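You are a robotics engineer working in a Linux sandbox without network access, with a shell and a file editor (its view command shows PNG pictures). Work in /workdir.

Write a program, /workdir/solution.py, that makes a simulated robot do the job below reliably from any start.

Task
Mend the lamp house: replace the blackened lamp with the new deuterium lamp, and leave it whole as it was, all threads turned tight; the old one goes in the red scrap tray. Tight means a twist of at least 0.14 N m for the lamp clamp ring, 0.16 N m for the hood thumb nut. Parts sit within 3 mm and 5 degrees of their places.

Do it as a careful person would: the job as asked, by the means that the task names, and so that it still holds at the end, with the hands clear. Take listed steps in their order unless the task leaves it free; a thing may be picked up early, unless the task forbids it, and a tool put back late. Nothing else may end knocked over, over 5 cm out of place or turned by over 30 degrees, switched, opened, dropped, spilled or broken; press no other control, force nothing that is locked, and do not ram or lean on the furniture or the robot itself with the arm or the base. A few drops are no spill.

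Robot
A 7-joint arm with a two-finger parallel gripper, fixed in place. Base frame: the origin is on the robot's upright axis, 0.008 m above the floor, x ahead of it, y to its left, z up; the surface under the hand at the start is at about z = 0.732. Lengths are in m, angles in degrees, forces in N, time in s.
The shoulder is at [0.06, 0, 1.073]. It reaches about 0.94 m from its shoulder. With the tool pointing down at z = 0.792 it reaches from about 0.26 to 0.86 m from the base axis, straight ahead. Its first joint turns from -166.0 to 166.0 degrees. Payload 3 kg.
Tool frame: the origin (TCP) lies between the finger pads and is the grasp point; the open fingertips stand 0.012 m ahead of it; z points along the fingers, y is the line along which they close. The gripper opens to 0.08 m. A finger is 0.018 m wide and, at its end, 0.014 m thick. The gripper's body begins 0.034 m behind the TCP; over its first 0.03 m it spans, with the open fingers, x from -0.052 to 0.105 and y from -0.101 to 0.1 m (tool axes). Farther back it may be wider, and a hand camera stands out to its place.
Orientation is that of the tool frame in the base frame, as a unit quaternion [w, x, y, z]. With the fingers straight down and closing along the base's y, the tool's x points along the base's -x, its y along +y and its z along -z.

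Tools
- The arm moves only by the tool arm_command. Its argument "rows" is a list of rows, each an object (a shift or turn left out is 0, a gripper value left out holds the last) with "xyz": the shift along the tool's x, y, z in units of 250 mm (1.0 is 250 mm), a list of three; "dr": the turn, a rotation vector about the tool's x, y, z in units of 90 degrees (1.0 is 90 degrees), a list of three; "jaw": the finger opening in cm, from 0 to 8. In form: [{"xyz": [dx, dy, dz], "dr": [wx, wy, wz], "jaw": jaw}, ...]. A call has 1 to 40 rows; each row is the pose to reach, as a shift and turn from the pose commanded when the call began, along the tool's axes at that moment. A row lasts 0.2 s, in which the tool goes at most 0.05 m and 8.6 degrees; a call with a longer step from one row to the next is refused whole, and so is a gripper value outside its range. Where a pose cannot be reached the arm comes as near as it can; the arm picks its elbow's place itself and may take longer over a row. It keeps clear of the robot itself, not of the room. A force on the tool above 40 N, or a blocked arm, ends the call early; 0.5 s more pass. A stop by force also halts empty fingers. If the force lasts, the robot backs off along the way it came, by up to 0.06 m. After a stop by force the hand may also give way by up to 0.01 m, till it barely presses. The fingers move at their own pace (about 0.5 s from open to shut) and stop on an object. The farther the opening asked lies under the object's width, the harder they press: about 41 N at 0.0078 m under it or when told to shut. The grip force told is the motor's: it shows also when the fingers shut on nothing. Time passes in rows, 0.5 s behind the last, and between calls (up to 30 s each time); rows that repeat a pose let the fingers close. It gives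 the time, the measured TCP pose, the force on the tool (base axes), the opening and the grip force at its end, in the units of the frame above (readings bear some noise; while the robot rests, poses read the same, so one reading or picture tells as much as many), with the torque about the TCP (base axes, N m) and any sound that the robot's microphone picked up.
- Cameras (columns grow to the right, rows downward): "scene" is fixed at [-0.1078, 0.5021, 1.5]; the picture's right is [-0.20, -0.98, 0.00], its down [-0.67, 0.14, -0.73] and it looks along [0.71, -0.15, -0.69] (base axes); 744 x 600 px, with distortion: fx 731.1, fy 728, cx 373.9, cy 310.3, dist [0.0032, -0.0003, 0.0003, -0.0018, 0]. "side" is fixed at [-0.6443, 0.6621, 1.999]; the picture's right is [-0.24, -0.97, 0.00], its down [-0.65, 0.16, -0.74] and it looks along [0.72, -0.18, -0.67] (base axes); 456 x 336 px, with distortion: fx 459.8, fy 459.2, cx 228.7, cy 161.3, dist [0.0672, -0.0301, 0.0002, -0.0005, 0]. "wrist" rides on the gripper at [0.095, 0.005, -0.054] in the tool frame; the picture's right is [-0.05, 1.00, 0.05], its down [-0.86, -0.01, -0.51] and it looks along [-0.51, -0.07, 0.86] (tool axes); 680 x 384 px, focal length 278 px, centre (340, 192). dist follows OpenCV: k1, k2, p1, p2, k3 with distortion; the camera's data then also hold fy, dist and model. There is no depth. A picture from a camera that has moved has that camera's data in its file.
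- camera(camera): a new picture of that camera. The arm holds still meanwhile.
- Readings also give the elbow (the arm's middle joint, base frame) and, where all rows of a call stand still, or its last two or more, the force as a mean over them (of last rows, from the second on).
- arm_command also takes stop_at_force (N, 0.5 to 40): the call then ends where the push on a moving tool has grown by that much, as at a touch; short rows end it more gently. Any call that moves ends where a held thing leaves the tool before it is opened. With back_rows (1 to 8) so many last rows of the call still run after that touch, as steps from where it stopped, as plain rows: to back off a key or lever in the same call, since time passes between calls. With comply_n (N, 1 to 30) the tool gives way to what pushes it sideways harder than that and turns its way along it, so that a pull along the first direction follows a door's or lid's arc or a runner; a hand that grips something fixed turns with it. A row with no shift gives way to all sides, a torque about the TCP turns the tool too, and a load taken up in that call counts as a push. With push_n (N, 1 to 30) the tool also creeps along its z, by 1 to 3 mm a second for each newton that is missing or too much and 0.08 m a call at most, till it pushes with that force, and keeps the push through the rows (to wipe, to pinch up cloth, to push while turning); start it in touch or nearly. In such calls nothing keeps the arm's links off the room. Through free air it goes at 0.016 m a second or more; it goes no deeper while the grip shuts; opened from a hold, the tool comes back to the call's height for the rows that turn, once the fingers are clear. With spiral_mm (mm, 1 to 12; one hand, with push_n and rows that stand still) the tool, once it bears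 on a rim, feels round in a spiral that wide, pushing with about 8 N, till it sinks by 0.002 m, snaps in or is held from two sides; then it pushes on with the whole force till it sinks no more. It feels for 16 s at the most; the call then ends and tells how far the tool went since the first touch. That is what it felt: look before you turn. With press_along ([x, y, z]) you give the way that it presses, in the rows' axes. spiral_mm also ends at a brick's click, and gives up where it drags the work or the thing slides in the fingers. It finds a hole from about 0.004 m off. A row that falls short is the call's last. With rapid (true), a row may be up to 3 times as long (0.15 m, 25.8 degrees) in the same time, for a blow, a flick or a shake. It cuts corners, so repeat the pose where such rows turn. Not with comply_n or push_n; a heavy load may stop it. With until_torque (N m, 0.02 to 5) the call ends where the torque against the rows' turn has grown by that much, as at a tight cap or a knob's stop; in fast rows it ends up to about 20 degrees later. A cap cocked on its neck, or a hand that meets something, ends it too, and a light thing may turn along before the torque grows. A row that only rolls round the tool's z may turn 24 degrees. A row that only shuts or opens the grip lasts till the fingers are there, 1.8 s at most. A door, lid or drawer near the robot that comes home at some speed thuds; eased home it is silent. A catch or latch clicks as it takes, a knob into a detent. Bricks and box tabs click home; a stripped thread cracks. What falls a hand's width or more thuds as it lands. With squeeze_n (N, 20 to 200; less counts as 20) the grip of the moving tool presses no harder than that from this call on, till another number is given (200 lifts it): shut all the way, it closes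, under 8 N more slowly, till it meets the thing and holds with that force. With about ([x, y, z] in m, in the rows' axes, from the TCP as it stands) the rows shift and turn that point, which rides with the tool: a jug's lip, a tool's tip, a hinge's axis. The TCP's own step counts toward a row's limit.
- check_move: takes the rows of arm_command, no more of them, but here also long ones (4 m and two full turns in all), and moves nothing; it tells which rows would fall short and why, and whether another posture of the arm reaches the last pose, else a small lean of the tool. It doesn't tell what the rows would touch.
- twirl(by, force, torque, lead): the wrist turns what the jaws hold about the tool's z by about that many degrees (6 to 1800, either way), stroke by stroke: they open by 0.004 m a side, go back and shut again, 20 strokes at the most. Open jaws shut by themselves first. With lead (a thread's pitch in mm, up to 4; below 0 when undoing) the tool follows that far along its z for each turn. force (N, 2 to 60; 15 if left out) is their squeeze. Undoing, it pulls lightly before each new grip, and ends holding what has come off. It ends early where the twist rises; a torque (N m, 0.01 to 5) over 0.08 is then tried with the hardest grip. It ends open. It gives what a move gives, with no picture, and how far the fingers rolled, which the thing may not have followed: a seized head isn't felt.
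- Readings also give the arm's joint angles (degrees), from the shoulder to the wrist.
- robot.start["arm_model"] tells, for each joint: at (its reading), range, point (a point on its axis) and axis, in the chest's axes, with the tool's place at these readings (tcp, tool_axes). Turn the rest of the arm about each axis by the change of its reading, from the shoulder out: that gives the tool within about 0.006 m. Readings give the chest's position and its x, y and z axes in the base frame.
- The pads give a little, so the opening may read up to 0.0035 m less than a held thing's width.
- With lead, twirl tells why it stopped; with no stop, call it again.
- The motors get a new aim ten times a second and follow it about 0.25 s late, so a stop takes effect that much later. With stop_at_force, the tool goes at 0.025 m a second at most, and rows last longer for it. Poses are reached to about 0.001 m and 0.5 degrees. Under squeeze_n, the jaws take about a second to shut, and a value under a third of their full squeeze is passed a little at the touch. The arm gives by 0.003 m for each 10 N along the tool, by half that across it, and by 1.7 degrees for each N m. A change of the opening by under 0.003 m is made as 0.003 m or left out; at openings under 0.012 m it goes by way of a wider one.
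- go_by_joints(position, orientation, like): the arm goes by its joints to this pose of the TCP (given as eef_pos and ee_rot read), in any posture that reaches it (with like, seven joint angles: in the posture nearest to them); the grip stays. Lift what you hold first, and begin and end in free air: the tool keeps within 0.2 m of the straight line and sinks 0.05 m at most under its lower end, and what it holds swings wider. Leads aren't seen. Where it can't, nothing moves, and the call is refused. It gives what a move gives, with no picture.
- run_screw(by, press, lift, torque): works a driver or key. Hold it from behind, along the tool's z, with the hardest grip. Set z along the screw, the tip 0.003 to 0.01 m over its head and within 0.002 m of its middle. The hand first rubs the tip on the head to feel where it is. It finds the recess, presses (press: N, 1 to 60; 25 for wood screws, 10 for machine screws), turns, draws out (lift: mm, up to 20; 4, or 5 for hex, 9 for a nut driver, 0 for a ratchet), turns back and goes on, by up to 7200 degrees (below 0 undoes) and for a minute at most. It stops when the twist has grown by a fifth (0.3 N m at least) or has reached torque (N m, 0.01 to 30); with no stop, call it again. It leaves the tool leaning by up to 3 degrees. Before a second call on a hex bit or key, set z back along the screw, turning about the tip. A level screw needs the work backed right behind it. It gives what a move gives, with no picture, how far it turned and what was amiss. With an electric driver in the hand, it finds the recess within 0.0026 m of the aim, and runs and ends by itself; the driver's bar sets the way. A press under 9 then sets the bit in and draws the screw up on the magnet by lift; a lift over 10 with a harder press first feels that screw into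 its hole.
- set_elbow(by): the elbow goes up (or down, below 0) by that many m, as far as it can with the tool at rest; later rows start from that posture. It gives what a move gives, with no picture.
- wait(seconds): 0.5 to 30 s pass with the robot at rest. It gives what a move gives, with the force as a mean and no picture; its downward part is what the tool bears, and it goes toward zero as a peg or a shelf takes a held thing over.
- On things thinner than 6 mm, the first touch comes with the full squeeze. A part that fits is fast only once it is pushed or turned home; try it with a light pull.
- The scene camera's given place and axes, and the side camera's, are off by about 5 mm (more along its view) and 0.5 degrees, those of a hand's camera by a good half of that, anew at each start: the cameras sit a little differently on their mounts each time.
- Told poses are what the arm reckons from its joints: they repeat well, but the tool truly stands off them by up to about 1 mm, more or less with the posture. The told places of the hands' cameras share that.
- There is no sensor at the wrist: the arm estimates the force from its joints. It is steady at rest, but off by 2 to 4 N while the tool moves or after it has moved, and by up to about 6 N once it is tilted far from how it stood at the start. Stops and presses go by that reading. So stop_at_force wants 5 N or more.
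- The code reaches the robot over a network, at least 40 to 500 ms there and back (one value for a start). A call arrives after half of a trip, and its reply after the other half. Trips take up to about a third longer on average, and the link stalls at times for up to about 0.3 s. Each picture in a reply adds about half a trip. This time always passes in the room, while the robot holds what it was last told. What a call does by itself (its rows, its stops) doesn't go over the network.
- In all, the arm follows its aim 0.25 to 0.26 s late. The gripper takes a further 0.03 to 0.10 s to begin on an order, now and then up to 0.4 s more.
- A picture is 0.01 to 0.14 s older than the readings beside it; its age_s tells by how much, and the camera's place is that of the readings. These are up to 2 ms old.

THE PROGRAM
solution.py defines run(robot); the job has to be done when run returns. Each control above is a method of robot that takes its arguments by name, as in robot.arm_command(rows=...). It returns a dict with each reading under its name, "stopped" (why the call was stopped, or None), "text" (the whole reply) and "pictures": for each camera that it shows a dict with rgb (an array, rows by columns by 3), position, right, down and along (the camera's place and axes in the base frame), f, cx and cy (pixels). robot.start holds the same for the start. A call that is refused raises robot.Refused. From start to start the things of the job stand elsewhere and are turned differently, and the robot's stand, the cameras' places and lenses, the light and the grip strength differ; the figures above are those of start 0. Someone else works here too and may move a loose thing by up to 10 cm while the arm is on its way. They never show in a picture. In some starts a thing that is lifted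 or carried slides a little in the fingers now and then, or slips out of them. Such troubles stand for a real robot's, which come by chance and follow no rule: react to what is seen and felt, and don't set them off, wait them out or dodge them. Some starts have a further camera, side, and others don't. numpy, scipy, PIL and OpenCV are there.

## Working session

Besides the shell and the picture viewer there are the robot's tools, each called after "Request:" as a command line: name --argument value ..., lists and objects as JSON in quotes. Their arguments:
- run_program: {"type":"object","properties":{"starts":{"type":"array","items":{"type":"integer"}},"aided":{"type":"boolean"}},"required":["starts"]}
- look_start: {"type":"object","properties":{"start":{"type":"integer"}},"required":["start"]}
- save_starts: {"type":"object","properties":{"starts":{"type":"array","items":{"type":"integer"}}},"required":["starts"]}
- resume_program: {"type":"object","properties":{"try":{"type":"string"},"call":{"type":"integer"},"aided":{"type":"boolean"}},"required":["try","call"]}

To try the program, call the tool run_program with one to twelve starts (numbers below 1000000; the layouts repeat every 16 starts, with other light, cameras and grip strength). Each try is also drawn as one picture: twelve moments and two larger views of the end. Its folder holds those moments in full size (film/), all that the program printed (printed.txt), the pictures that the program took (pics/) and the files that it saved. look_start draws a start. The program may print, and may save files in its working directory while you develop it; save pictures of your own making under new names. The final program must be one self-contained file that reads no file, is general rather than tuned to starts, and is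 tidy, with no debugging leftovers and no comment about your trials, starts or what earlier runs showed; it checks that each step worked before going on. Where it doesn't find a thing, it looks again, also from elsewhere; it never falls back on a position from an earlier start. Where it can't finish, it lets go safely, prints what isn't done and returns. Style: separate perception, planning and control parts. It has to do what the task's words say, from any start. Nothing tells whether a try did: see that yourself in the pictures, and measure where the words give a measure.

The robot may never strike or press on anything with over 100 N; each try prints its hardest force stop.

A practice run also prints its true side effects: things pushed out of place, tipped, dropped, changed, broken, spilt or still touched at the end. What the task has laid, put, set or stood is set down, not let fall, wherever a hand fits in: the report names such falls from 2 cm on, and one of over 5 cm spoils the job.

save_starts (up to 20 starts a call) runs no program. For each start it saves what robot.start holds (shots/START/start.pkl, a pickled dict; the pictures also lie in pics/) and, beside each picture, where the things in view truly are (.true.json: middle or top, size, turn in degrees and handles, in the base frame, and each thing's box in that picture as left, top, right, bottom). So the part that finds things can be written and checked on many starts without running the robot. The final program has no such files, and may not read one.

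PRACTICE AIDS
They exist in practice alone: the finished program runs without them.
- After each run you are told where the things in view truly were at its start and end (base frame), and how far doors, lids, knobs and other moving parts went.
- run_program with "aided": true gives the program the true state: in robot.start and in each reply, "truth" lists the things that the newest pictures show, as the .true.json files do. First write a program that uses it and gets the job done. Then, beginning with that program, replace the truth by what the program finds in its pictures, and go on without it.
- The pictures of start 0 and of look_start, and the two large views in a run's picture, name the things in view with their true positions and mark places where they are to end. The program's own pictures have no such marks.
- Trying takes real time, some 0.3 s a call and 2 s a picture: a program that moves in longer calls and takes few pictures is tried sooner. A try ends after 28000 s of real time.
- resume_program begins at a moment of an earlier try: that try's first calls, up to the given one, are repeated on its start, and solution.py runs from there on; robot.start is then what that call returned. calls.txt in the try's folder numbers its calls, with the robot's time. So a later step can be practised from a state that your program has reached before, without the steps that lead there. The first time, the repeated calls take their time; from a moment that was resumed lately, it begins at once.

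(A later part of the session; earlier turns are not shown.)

```bash
cd /workdir && wc -l dev/p*.py && ls runs | tail -30
```

```text
  341 dev/p0_head.py
   78 dev/p1_shapes.py
  248 dev/p2_percept.py
  354 dev/p3_search.py
  262 dev/p4_plan.py
  179 dev/p5_control.py
  336 dev/p6_job.py
 1798 total
003_start0
004_start0
005_start0
006_start0
007_start0
008_start0
009_start0
010_start0
011_start0
012_start0
013_start0
013_start6
014_start6
015_start6
016_start16
016_start5
016_start6
017_start1
017_start10
017_start11
017_start12
017_start13
017_start15
017_start2
017_start3
017_start4
017_start7
017_start8
017_start9
```

```bash
cd /workdir && cat dev/p0_head.py dev/p1_shapes.py
```

```text
"""Replace the blackened lamp of the lamp house with the new one.

The house is taken apart (thumb nuts, hood, heat shield, clamp ring), the lamps
are changed, and it is put together again in the order of its leaflet.

  perception  fits edge models of the parts to the pictures
  planning    chooses grasps, parking places and paths that are clear
  control     turns poses into rows for the arm, and works the threads
  job         the steps, each of them checked before the next

Lengths are in m and angles in degrees.
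"""
import copy
import itertools
from collections import Counter, namedtuple
from functools import cached_property, lru_cache, partial

import cv2
import numpy as np
from scipy.spatial.transform import Rotation


class Mishap(Exception):
    """A step went wrong in a way that another attempt may mend, up to `times` times."""

    times = 4


class Slip(Mishap):
    """The part that was held has left the fingers."""

    times = 15


class Moved(Mishap):
    """The lamp house has to be found anew."""


# =============================================================================
# Geometry
# =============================================================================

UP = np.array([0.0, 0.0, 1.0])


def turn(axis, degrees):
    return Rotation.from_euler(axis, degrees, degrees=True).as_matrix()


def from_rotvec(degrees):
    return Rotation.from_rotvec(degrees, degrees=True).as_matrix()


def to_rotvec(matrix):
    return Rotation.from_matrix(matrix).as_rotvec(degrees=True)


def wrap(angle, period=360.0):
    return (angle + period / 2) % period - period / 2


def heading(vector):
    return float(np.degrees(np.arctan2(vector[1], vector[0])))


def length(vector):
    return float(np.linalg.norm(vector))


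def at_height(point, z):
    return np.array([point[0], point[1], z])


def angle_between(a, b):
    return float(np.degrees(np.arccos(np.clip(a @ b, -1, 1))))


def swing(a, b):
    """The shortest turn that takes direction a to direction b."""
    return Rotation.align_vectors([b], [a])[0].as_matrix()


class Pose:
    """A rigid placement: the origin p and the axes, as the columns of R."""

    def __init__(self, p=(0.0, 0.0, 0.0), R=np.eye(3)):
        self.p = np.array(p, float)
        self.R = np.array(R, float)

    def __matmul__(self, other):
        return Pose(self.p + self.R @ other.p, self.R @ other.R)

    def inverse(self):
        return Pose(-self.R.T @ self.p, self.R.T)

    def apply(self, points):
        return np.asarray(points) @ self.R.T + self.p

    def local(self, points):
        return (np.asarray(points) - self.p) @ self.R

    def shifted(self, by):
        return Pose(self.p + by, self.R)

    @property
    def yaw(self):
        return heading(self.R[:, 0])

    @property
    def tilt(self):
        return angle_between(self.R[:, 2], UP)


def part_way(start, goal, share):
    return Pose(start.p + share * (goal.p - start.p), start.R @ from_rotvec(share * to_rotvec(start.R.T @ goal.R)))


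def spread(low, high, spacing):
    """The middles of equal pieces of an interval, about `spacing` apart."""
    n = max(1, int(round((high - low) / spacing)))
    return low + (np.arange(n) + 0.5) * (high - low) / n


def circle(centre, a, b, spacing):
    """Points and tangents of the circle that the radius vectors a and b span."""
    t = spread(0, 2 * np.pi, min(spacing / length(a), 0.4))[:, None]
    return centre + np.cos(t) * a + np.sin(t) * b, (np.cos(t) * b - np.sin(t) * a) / length(a)


def slab(start, way, low, high):
    """The stretch of the lines start + t * way that lies between two planes."""
    way = np.where(np.abs(way) < 1e-9, 1e-9, way)
    a, b = (low - start) / way, (high - start) / way
    return np.minimum(a, b), np.maximum(a, b)


class Box:
    """A block round the z axis. `weight` tells how far its edges are trusted."""

    def __init__(self, half_x, half_y, z0, z1, weight=1.0, x=0.0, y=0.0, opaque=True):
        self.centre = np.array([x, y, (z0 + z1) / 2])
        self.half = np.array([half_x, half_y, (z1 - z0) / 2])
        self.weight, self.opaque = weight, opaque

    def edges(self, eye, spacing):
        for axis in range(3):
            along = np.eye(3)[axis]
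            t = spread(-self.half[axis], self.half[axis], spacing)[:, None]
            for signs in itertools.product((-1, 1), repeat=2):
                yield self.centre + np.insert(signs, axis, 0) * self.half + t * along, along + 0 * t

    def blocks(self, points, eye, grow):
        near, far = slab(points - self.centre, eye - points, -self.half - grow, self.half + grow)
        return np.maximum(near.max(1), 0) < np.minimum(far.min(1), 1)

    def distance(self, points):
        d = np.abs(points - self.centre) - self.half
        return np.linalg.norm(np.maximum(d, 0), axis=1) + np.minimum(d.max(1), 0)

    def surface(self, spacing):
        ticks = [np.linspace(-h, h, int(2 * h / spacing) + 2) for h in self.half]
        faces = [np.stack(np.meshgrid(*[t[[0, -1]] if i == axis else t for i, t in enumerate(ticks)]), -1)
                 for axis in range(3)]
        return self.centre + np.vstack([face.reshape(-1, 3) for face in faces])


class Cylinder:
    """An upright cylinder. With `dome`, its top is rounded over that height."""

    def __init__(self, radius, z0, z1, weight=1.0, x=0.0, dome=0.0, opaque=True):
        self.radius, self.z0, self.z1, self.dome = radius, z0, z1, dome
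        self.foot = np.array([x, 0.0, 0.0])
        self.weight, self.opaque = weight, opaque

    def edges(self, eye, spacing):
        r, shoulder = self.radius, self.z1 - self.dome
        for z in (self.z0,) if self.dome else (self.z0, self.z1):
            yield circle(self.foot + z * UP, np.array([r, 0, 0]), np.array([0, r, 0]), spacing)
        sight = eye - self.foot
        opening = np.arccos(min(1.0, r / max(length(sight[:2]), 1e-6)))
        z = spread(self.z0, shoulder, spacing)[:, None]
        if opening > 0:
            for angle in np.arctan2(sight[1], sight[0]) + np.array([-opening, opening]):
                yield self.foot + r * np.array([np.cos(angle), np.sin(angle), 0]) + z * UP, UP + 0 * z
        if self.dome:
            squash = np.array([1.0, 1.0, self.dome / r])
            sight = (sight - shoulder * UP) / squash
            share = min(0.9, r * r / (sight @ sight))
            a, b = np.linalg.svd(sight[None])[2][1:] * r * np.sqrt(1 - share)
            points, tangents = circle(sight * share, a, b, spacing)
            upper = points[:, 2] > 0
            yield self.foot + shoulder * UP + points[upper] * squash, tangents[upper] * squash

    def blocks(self, points, eye, grow):
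        start, way = points - self.foot, eye - points
        a = np.sum(way[:, :2] ** 2, 1) + 1e-12
        b = np.sum(start[:, :2] * way[:, :2], 1)
        root = np.sqrt(np.maximum(b * b - a * (np.sum(start[:, :2] ** 2, 1) - (self.radius + grow) ** 2), 0))
        near, far = slab(start[:, 2], way[:, 2], self.z0 - grow, self.z1 - self.dome + grow)
        return np.maximum(np.maximum(near, (-b - root) / a), 0) < np.minimum(np.minimum(far, (root - b) / a), 1)

    def distance(self, points):
        d = np.stack([np.linalg.norm((points - self.foot)[:, :2], axis=1) - self.radius,
                      np.maximum(self.z0 - points[:, 2], points[:, 2] - self.z1)], 1)
        return np.linalg.norm(np.maximum(d, 0), axis=1) + np.minimum(d.max(1), 0)

    def surface(self, spacing):
        shoulder = self.z1 - self.dome
        rings = [(self.radius, z) for z in np.linspace(self.z0, shoulder, int((shoulder - self.z0) / spacing) + 2)]
        rings += [(r, shoulder + self.dome * np.sqrt(1 - (r / self.radius) ** 2))
                  for r in spread(0, self.radius, spacing)]
        return np.vstack([circle(self.foot + z * UP, np.array([r, 0, 0]), np.array([0, r, 0]), spacing)[0]
                          for r, z in rings])


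class Hole:
    """The rim of a hole in a face that looks along `normal`."""

    def __init__(self, radius, centre, normal=UP, weight=1.0):
        self.centre, self.normal, self.weight = np.array(centre, float), np.array(normal, float), weight
        self.span = np.linalg.svd(self.normal[None])[2][1:] * radius

    def edges(self, eye, spacing):
        sight = eye - self.centre
        if sight @ self.normal > 0.25 * length(sight):
            yield circle(self.centre, *self.span, spacing)


class Shape:
    """The solids and holes of a thing at its nominal size, z up from its foot.

    It looks the same after a turn by `period` about z (0: after any turn).
    `rests` are the turns into the other postures in which it can lie, and
    `colour` is its hue, the spread of that, and its least saturation.
    """

    def __init__(self, solids, holes=(), period=0, rests=(), colour=None, spacing=0.003, grain=0.005):
        self.solids, self.holes, self.spacing = list(solids), list(holes), spacing
        self.period, self.rests, self.colour = period, list(rests), colour
        self.cloud = np.vstack([solid.surface(grain) for solid in solids])
        self.bounds = self.cloud.min(0), self.cloud.max(0)
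        self.height = self.cloud[:, 2].max()
        self.radius = np.linalg.norm(self.cloud[:, :2], axis=1).max()

    def edges(self, eye):
        pieces = [(points, tangents, np.full(len(points), part.weight))
                  for part in self.solids + self.holes if part.weight
                  for points, tangents in part.edges(eye, self.spacing)]
        return [np.concatenate(column) for column in zip(*pieces)]

    def blocks(self, points, eye, grow):
        hidden = np.zeros(len(points), bool)
        for solid in self.solids:
            if solid.opaque or grow > 0:
                hidden |= solid.blocks(points, eye, grow)
        return hidden

    def distance(self, points):
        return np.min([solid.distance(points) for solid in self.solids], axis=0)


class Thing:
    """A shape at a place in the room."""

    def __init__(self, name, shape, pose, scale=1.0):
        self.name, self.shape, self.pose, self.scale = name, shape, pose, scale

    def at(self, pose):
        other = copy.copy(self)
        other.pose = pose
        return other

    def resting(self, R, place):
        """Turned to R, with its middle over `place` and its lowest point at that height."""
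        turned = self.at(Pose(R=R))
        return self.at(Pose(place - at_height(turned.middle, turned.bottom), R))

    def postures(self, place, step=15):
        """All the ways in which it can stand or lie there."""
        turns = [turn("z", yaw) for yaw in np.arange(0, self.shape.period or 1, step)]
        turns += [turn("z", yaw) @ R for R in self.shape.rests
                  for yaw in np.arange(0, 360 if abs(R[2, 2]) < 0.99 else self.shape.period or 1, step)]
        return [self.resting(R, place) for R in turns]

    def settled(self, level):
        """In the nearest posture in which it can rest on a surface at this height."""
        axis = self.pose.R[:, 2]
        if self.shape is HOOD:
            ups = [self.pose.R @ R[2] * side for R in self.shape.rests for side in (-1, 1)] + [axis]
        else:
            aside = np.cross(np.cross(axis, UP + 1e-6), axis)
            ups = [axis * R[2, 2] + aside / length(aside) * length(R[2, :2]) for R in self.shape.rests] + [axis]
        upright = swing(max(ups, key=lambda line: line[2]), UP)
        return self.resting(upright @ self.pose.R, at_height(self.middle, level))

    def turned_like(self, other):
        """Of the poses that look the same, the one that is nearest to the other's."""
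        poses = [self.pose @ Pose(R=turn("z", yaw)) for yaw in range(0, 360, self.shape.period or 360)]
        return self.at(max(poses, key=lambda pose: np.trace(pose.R.T @ other.pose.R)))

    def nominal(self, points):
        return self.pose.local(points) / self.scale

    @property
    def height(self):
        return self.shape.height * self.scale

    @property
    def radius(self):
        return self.shape.radius * self.scale

    @property
    def middle(self):
        return self.pose.apply(UP * self.height / 2)

    @property
    def cloud(self):
        return self.pose.apply(self.shape.cloud * self.scale)

    @property
    def bottom(self):
        return self.cloud[:, 2].min()

    @property
    def top(self):
        return self.cloud[:, 2].max()

    def blocks(self, points, eye, grow):
        return self.shape.blocks(self.nominal(points), self.nominal(eye), grow)

    def distance(self, points):
        return self.shape.distance(self.nominal(points)) * self.scale

    def outline(self, eye):
        """Points, tangents and weights of the edges that it does not hide itself."""
        eye = self.nominal(eye)
        points, tangents, weights = self.shape.edges(eye)
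        seen = ~self.shape.blocks(points, eye, -0.0002)
        return self.pose.apply(points[seen] * self.scale), tangents[seen] @ self.pose.R.T, weights[seen]


# =============================================================================
# The things and the hand, at their nominal sizes
# =============================================================================

STUD_X, STUD_TOP = 0.0524, 0.115
BASE_TOP, PLATE_TOP, SOCKET_TOP, HOOD_TOP = 0.0248, 0.0309, 0.0465, 0.1096
TRAY_FLOOR = 0.004
LEAFLET_LEAN = 30
TABLE_ABOUT = 0.74
SURFACES = {"base": PLATE_TOP, "hood": HOOD_TOP - BASE_TOP, "tray": TRAY_FLOOR, "holder": 0.017}

ON_SIDE, UPSIDE_DOWN = turn("y", 90), turn("y", 180)

BASE = Shape([Box(0.0831, 0.050, 0, BASE_TOP, weight=0.4), Box(0.0624, 0.0315, BASE_TOP, PLATE_TOP),
              Cylinder(0.0238, PLATE_TOP, 0.0359), Cylinder(0.0176, 0.0359, SOCKET_TOP),
              *[Cylinder(0.0028, PLATE_TOP, STUD_TOP, x=x) for x in (-STUD_X, STUD_X)]],
             [Hole(0.0124, (0, 0, SOCKET_TOP))], period=180)
HOOD = Shape([Box(0.0679, 0.0368, 0, 0.0848), Box(0.0148, 0.0083, 0.0848, 0.105, weight=0.5)],
             [Hole(0.0039, (x, 0, 0.0848)) for x in (-STUD_X, STUD_X)], period=180, rests=[turn("x", 90), ON_SIDE])
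NUT = Shape([Cylinder(0.0069, 0, 0.0045), Cylinder(0.0117, 0.0045, 0.0166)],
            [Hole(0.003, (0, 0, 0.0166)), Hole(0.003, (0, 0, 0.0001), -UP)], rests=[ON_SIDE, UPSIDE_DOWN], spacing=0.0015)
SHIELD = Shape([Cylinder(0.0275, 0, 0.0703)],
               [Hole(0.0075, (0, 0, 0.0703)), Hole(0.0255, (0, 0, 0), -UP),
                *[Hole(0.0056, turn("z", a) @ (0.0272, 0, 0.0433), turn("z", a)[:, 0]) for a in (0, 90, 180, 270)]],
               period=90, rests=[ON_SIDE, UPSIDE_DOWN])
RING = Shape([Cylinder(0.0224, 0, 0.0185)], [Hole(0.0144, (0, 0, 0.0185)), Hole(0.0185, (0, 0, 0), -UP)],
             rests=[ON_SIDE, UPSIDE_DOWN], colour=(42, 25, 0.3), spacing=0.002)
NEW_LAMP, OLD_LAMP = (Shape([Cylinder(0.0102, 0, 0.012), Cylinder(0.0169, 0.012, 0.015),
                             Cylinder(0.0135, 0.015, 0.0634, dome=0.009, opaque=dark)],
                            rests=[turn("y", 95)], spacing=0.002) for dark in (False, True))
BULB = Shape([Cylinder(0.009, 0.028, 0.056)])
CLOSED_HOUSE = Shape([Box(0.0831, 0.050, 0, BASE_TOP), Box(0.0679, 0.0368, BASE_TOP, HOOD_TOP),
                      Box(0.0148, 0.0083, HOOD_TOP, 0.130, weight=0.5),
                      *[Cylinder(0.0117, HOOD_TOP, 0.127, weight=0.5, x=x) for x in (-STUD_X, STUD_X)]], period=180)
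LEAFLET = Shape([Box(0.227, 0.001, 0, 0.329)], spacing=0.008, grain=0.012)
HOLDER = Shape([Box(0.034, 0.034, 0, 0.023)], [Hole(0.011, (0, 0, 0.023))], period=90, colour=(210, 30, 0.48))
TRAY = Shape([Box(0.057, 0.042, 0, TRAY_FLOOR, weight=0.2),
              *[Box(0.058, 0.001, TRAY_FLOOR, 0.029, y=y) for y in (-0.046, 0.046)],
              *[Box(0.001, 0.043, TRAY_FLOOR, 0.029, x=x) for x in (-0.061, 0.061)]], period=180, colour=(0, 22, 0.5))

# How each part is handled: where its foot sits in the house, how far above its
# foot it is gripped and how hard, from what lean it settles when it is let go,
# and its thread: the pitch, the height where it begins, and the twist of "tight".
Part = namedtuple("Part", "shape seat grip squeeze settles thread", defaults=[None])
Thread = namedtuple("Thread", "pitch top tight")
PARTS = {
    "left nut": Part(NUT, (-STUD_X, 0, HOOD_TOP), 0.015, 42, 25, Thread(0.001, STUD_TOP, 0.16)),
    "right nut": Part(NUT, (STUD_X, 0, HOOD_TOP), 0.015, 42, 25, Thread(0.001, STUD_TOP, 0.16)),
    "hood": Part(HOOD, (0, 0, BASE_TOP), 0.099, 42, 12),
    "heat shield": Part(SHIELD, (0, 0, PLATE_TOP), 0.060, 30, 15),
    "clamp ring": Part(RING, (0, 0, 0.0415), 0.0215, 28, 25, Thread(0.0015, SOCKET_TOP, 0.14)),
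    "old lamp": Part(OLD_LAMP, (0, 0, 0.0354), 0.046, 20, 6),
    "new lamp": Part(NEW_LAMP, (0, 0, 0.0354), 0.046, 20, 6),
}

SHOULDER = np.array([0.06, 0.0, 1.073])


@lru_cache(maxsize=None)
def hand_shape(gap_mm):
    """The gripper with its camera and the wrist behind it, in the tool frame."""
    inner = gap_mm / 2000
    fingers = [Box(half_x, thick / 2, z0, z1, y=side * (inner + thick / 2)) for side in (-1, 1)
               for half_x, thick, z0, z1 in ((0.009, 0.015, -0.008, 0.012), (0.011, 0.028, -0.034, -0.008))]
    return Shape([*fingers, Box(0.019, 0.101, -0.055, -0.034), Box(0.032, 0.104, -0.105, -0.055),
                  Box(0.013, 0.018, -0.09, -0.045, x=-0.04), Box(0.021, 0.03, -0.085, -0.04, x=0.089),
                  Box(0.04, 0.015, -0.13, -0.07, x=0.06), Cylinder(0.05, -0.30, -0.105)], grain=0.03)


def hand_at(tool, gap):
    return Thing("hand", hand_shape(round(gap * 1000)), tool)


def fingers_at(tool, gap):
    """The part of the hand that its own camera sees."""
    return Thing("hand", Shape(hand_at(tool, gap).shape.solids[:4], grain=0.03), tool)
```

```bash
cd /workdir && cat dev/p6_job.py
```

```text
# =============================================================================
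# The job
# =============================================================================


class Job:
    def __init__(self, robot):
        self.arm = Arm(robot)
        self.sight = Sight(robot, self.arm)
        self.plan = Planner(self.sight, self.arm)

    def steps(self):
        covers = ["left nut", "right nut", "hood", "heat shield", "clamp ring"]
        return [("find the lamp house, the tray and the new lamp", self.survey),
                *[(f"take off the {name}", partial(self.take_off, name)) for name in covers],
                ("put the old lamp in the scrap tray", self.scrap),
                *[(f"fit the {name}", partial(self.put_on, name)) for name in ["new lamp", *covers[::-1]]],
                ("check the result", self.check)]

    def run(self):
        steps = self.steps()
        while steps and self.attempt(steps[0][1]):
            steps.pop(0)
        self.attempt(self.stand_clear)
        print("Not done: " + "; ".join(text for text, _ in steps) if steps else "The lamp house is mended.")

    def attempt(self, step):
        """Do the step, beginning it anew after each mishap; whether it got done."""
        troubles, trouble = Counter(), None
        while troubles[str(trouble)] < getattr(trouble, "times", 2):
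            try:
                self.free_hand()
                if isinstance(trouble, Moved):
                    self.find_house_again()
                step()
                return True
            except Exception as error:
                trouble = error
                troubles[str(trouble)] += 1
                print(f"Trouble: {trouble}.")
        return False

    # Moving and looking

    def travel(self, goal):
        self.arm.follow(self.plan.route(goal, self.arm.gap))

    def rise(self):
        """Draw the hand and its load out into free air."""
        arm = self.arm
        goal = self.plan.hover(arm.aim, arm.gap, arm.held, least=0)
        if length(goal.p - arm.aim.p) > 0 and arm.ease(goal):
            raise Mishap("the hand is caught on its way up")

    def look_from(self, tool):
        self.travel(tool)
        return self.sight.picture()

    def pictures_round(self, near):
        for tool in self.plan.lookouts(near):
            yield self.look_from(tool)
            yield self.sight.picture("scene")

    def stand_clear(self):
        bearing, out, _, spin, _ = to_polar(self.arm.aim)
        self.travel(from_polar(bearing, min(out, 0.45), self.sight.level + 0.3, spin, 0))

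    def survey(self):
        sight = self.sight
        sight.things.clear()
        overview = sight.picture("scene")
        for view in itertools.chain([overview], self.pictures_round(self.arm.pose.p)):
            if house := sight.find_house(view):
                break
        else:
            raise Mishap("the lamp house is nowhere to be seen")
        sight.level = house.pose.p[2]
        sight.note(house)
        sight.find_leaflet(view)
        views = [self.look_from(self.plan.viewpoint(house.pose.p, height, spin))
                 for height, spin in ((0.27, 0), (0.19, -85), (0.19, 5), (0.19, 95), (0.19, 185))]
        if sight.measure_house(views, house) < SEEN:
            raise Mishap("the lamp house does not look as it should")
        self.feel_height()
        sight.align_scene(overview)
        sight.find_leaflet(overview)
        for name, shape in (("tray", TRAY), ("holder", HOLDER), ("new lamp", NEW_LAMP)):
            thing = Thing(name, shape, house.pose, sight.things["base"].scale)
            if finds := sight.finds(overview, thing):
                sight.note(finds[0][1])
            elif name != "holder":
                sight.lose(thing)
        sight.map_table([overview, *views])
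        self.find_lost()

    def feel_height(self):
        """Touch the hood with the fingertips on either side of a nut, to learn the true height."""
        nut, hood = self.sight.things["left nut"], self.sight.things["hood"]
        point = at_height(nut.pose.p, self.sight.level + HOOD_TOP * hood.scale + 0.012)
        tool = tool_pose(point, min((spin_for(point, side * hood.pose.R[:, 1]) for side in (-1, 1)),
                                    key=lambda spin: abs(spin - np.mean(SPINS))))
        self.arm.open(0.038)
        self.travel(tool.shifted(0.04 * UP))
        self.arm.ease(tool.shifted(0.012 * UP))
        if not self.arm.ease(tool.shifted(-0.014 * UP), 0.0015) or abs(self.arm.pose.p[2] - point[2]) > 0.011:
            raise Mishap("the hood is not felt where it is seen")
        rise = self.arm.pose.p[2] - point[2]
        self.arm.shift(0.04 * UP)
        self.sight.correct_height(rise)

    def find_house_again(self):
        views = self.pictures_round(self.sight.things["base"].pose.p)
        if not any(self.sight.follow_house(view, afar=True) for view in views):
            raise Moved("the lamp house is nowhere to be seen")

    def find_lost(self):
        for thing in list(self.sight.lost.values()):
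            self.sight.note(self.look_for(thing).turned_like(thing))

    def look_for(self, thing):
        """Search the table, and then what stands on it, from one place after another."""
        sight, tried = self.sight, []
        for view in self.pictures_round(thing.middle):
            for guess in sight.guesses(view, thing):
                if all(length(guess.middle - place) > 0.01 for place in tried):
                    tried.append(guess.middle)
                    if found := self.inspect(guess):
                        return found
        raise Mishap(f"the {thing.name} is nowhere to be seen")

    def inspect(self, guess):
        """Look at a place closely from two sides; the thing that is there, or None."""
        spin = np.clip(spin_of(self.arm.aim), SPINS[0], SPINS[1])
        height = guess.top - self.sight.level + 0.05
        return self.sight.identify([self.look_from(self.plan.viewpoint(guess.middle, height, spin))
                                    for spin in (spin, spin + (100 if spin < 90 else -100))], guess)

    def approach(self, name, choose):
        """Hover over a thing until it is seen where it is taken to be; the tool pose chosen for it."""
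        sight, arm = self.sight, self.arm
        for _ in range(5):
            self.find_lost()
            thing = sight.things[name]
            if not (tool := choose(thing)):
                raise Mishap(f"there is no room for the hand at the {name}")
            gap = arm.gap if arm.held else 0.08
            view = self.look_from(self.plan.hover(tool, gap, arm.held, least=0.035))
            if arm.held:
                sight.follow_grip(view)
            sight.check(view, name)
            sight.refresh(view)
            if name in sight.things and (better := choose(sight.things[name])):
                if length(better.p - tool.p) < 0.004 and length(to_rotvec(better.R.T @ tool.R)) < 6:
                    return better
        raise Mishap(f"the {name} is not seen clearly")

    # Taking and putting

    def take_hold(self, name, target=None):
        sight, arm = self.sight, self.arm
        tool = self.approach(name, lambda thing: self.plan.grasp(thing, target))
        thing = sight.things[name]
        arm.send([Pose(tool.p + (arm.aim.p - tool.p) @ way_out(tool) * way_out(tool), tool.R), opening_for(thing, tool)])
        if arm.ease(tool) and length(arm.pose.p - tool.p) > 0.002:
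            raise Mishap(f"something is in the way of the fingers at the {name}")
        arm.shut(PARTS[name].squeeze)
        if abs(arm.gap - width_of(thing, tool)) > 0.005:
            raise Mishap(f"the fingers have not caught the {name}")
        return thing

    def pick(self, name, target=None):
        """Take the part, off its thread if it is on one, and lift it clear."""
        sight, arm = self.sight, self.arm
        thing = self.take_hold(name, target)
        if PARTS[name].thread and sight.in_house(thing):
            self.strokes(thing).undo()
            top = sight.level + PARTS[name].thread.top * thing.scale + 0.0035
            thing = thing.at(Pose(at_height(thing.pose.p, top), thing.pose.R))
        arm.held = gripped(thing, arm.pose)
        del sight.things[name]
        sight.learn_grip(sight.picture())
        self.rise()
        sight.follow_grip(sight.picture())

    def fetch(self, name, target):
        """Get the part into the hand, in a grasp with which it can be put at the target."""
        for _ in range(5):
            self.pick(name, target())
            if self.plan.placing(self.arm.held, target()):
                return
            self.park()
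        raise Mishap(f"the {name} cannot be turned the right way")

    def let_go(self, thing):
        """Leave the held part, which will then stand as given."""
        arm = self.arm
        self.sight.note(thing)
        arm.open(opening_for(arm.held, Pose()))
        self.rise()
        arm.open(0.08)

    def park(self):
        """Set the held part down at a free place on the table, or else on whatever is below."""
        sight, arm = self.sight, self.arm
        for _ in range(3):
            if not (tool := self.plan.parking(arm.held)):
                arm.land(arm.aim.shifted((sight.level - arm.load.bottom) * UP))
                return self.let_go(arm.load)
            view = self.look_from(self.plan.hover(tool, arm.gap, arm.held))
            sight.refresh(view)
            if not sight.follow_grip(view) and self.plan.clearance(tool.shifted(0.003 * UP), arm.gap, arm.held) >= 0:
                break
        if arm.land(tool) > 0.01:
            sight.table = sight.table[np.linalg.norm((sight.table - tool.p)[:, :2], axis=1) > 0.08]
            raise Mishap(f"the {arm.held.name} does not come to rest on the table")
        self.let_go(arm.load.settled(sight.level))

    def free_hand(self):
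        """Leave the hand empty and in free air, whatever it was doing."""
        arm = self.arm
        if arm.held:
            arm.held, load = None, arm.load
            arm.shut(PARTS[load.name].squeeze)
            if arm.gap < 0.008:
                self.sight.lose(load)
            else:
                arm.held = load.at(arm.pose.inverse() @ load.pose)
                self.rise()
                self.park()
        if arm.gap < 0.075:
            arm.open(min(0.08, arm.gap + 0.012))
            self.rise()
            arm.open(0.08)

    def strokes(self, part):
        """Prepare to turn the part, which the fingers hold on its thread."""
        arm = self.arm
        seat = self.sight.seated(part.name).pose.p
        gap, spin = arm.gap + 0.009, spin_of(arm.aim)
        lowest = self.plan.lifted(tool_pose(seat + PARTS[part.name].grip * part.scale * UP, spin), gap, 0.008)
        if not lowest:
            raise Mishap(f"there is no room to turn the {part.name}")
        point = at_height(seat, part.pose.p[2] + PARTS[part.name].grip * part.scale)
        return Strokes(arm, PARTS[part.name].thread, point, lowest.p[2], self.plan.sweep(lowest.p, gap, spin), gap)

    def entry(self, name):
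        """Where the part comes to rest when it is lowered into the house."""
        part, thread = self.sight.seated(name), PARTS[name].thread
        return Pose(at_height(part.pose.p, self.sight.level + thread.top * part.scale), part.pose.R) if thread else part.pose

    def insert(self, name):
        """Lower the held part into its seat or onto its thread, feeling round if it does not go at once."""
        arm = self.arm
        tool = self.carry_to("base", lambda: self.entry(name))
        rings = [turn("z", yaw)[:, 0] * radius for radius in (0.0012, 0.0024) for yaw in range(0, 360, 60)]
        for offset in [np.zeros(3), *rings]:
            goal = tool.shifted(offset)
            arm.send([Pose(at_height(goal.p, arm.aim.p[2]), goal.R)] * 2)
            if abs(arm.land(goal)) < 0.0022 and (not PARTS[name].thread or self.catches()):
                return
            arm.shift(0.004 * UP)
        raise Mishap(f"the {name} does not go home")

    def catches(self):
        """Give the held part a first turn about its own axis; whether the thread then holds it."""
        arm = self.arm
        start, axis = arm.aim, Pose(arm.load.pose.p)
        strokes = self.strokes(arm.load)
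        way = [axis @ Pose(R=turn("z", -angle)) @ axis.inverse() @ start
               for angle in np.linspace(0, min(90, spin_of(start) - strokes.low), 8)]
        loose = strokes.comes_off(way)
        arm.send([pose.shifted(0.0035 * UP) for pose in way[::-1]] if loose else way[-1:], rapid=True)
        return not loose

    def carry_to(self, name, target):
        """Bring the held part over the named thing; the tool pose that puts it at the target."""
        return self.approach(name, lambda _: self.plan.placing(self.arm.held, target()))

    # The steps

    def take_off(self, name):
        self.pick(name)
        self.park()

    def tray_floor(self):
        return self.sight.things["tray"].pose.shifted(TRAY_FLOOR * UP)

    def scrap(self):
        self.find_lost()
        self.fetch("old lamp", self.tray_floor)
        if abs(self.arm.land(self.carry_to("tray", self.tray_floor))) > 0.008:
            raise Mishap("the old lamp does not come to rest in the tray")
        self.let_go(self.arm.load)
        if not self.is_scrapped(self.look_from(self.plan.hover(self.arm.aim, 0.08, least=0.01))):
            raise Mishap("the old lamp is not seen in the tray")

    def is_scrapped(self, view):
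        self.sight.refresh(view)
        self.sight.check(view, "old lamp")
        self.find_lost()
        return self.sight.in_tray(self.sight.things["old lamp"])

    def put_on(self, name):
        sight, arm, thread = self.sight, self.arm, PARTS[name].thread
        self.find_lost()
        if not sight.in_house(sight.things[name]):
            self.fetch(name, lambda: self.entry(name))
            self.insert(name)
            part = arm.load
        elif thread:
            part = self.take_hold(name)
        if thread:
            arm.held = None
            sight.note(sight.seated(name))
            self.strokes(part).tighten((part.pose.p[2] - sight.seated(name).pose.p[2]) / thread.pitch * 360)
            self.free_hand()
        elif arm.held:
            self.let_go(sight.seated(name).turned_like(part))
        sight.check(self.look_from(self.plan.hover(arm.aim, 0.08, least=0.01)), name)
        if name in sight.lost or not sight.in_house(sight.things[name]):
            raise Mishap(f"the {name} is not seen in its seat")

    def check(self):
        sight = self.sight
        self.find_lost()
        if not self.is_scrapped(self.look_from(self.plan.viewpoint(sight.things["tray"].pose.p, 0.15, 0))):
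            self.scrap()
        view = self.look_from(self.plan.viewpoint(sight.things["base"].pose.p, 0.19, 0))
        for name in ("hood", "left nut", "right nut"):
            sight.check(view, name)
            if name in sight.lost or not sight.in_house(sight.things[name]):
                self.put_on(name)


def run(robot):
    Job(robot).run()
```

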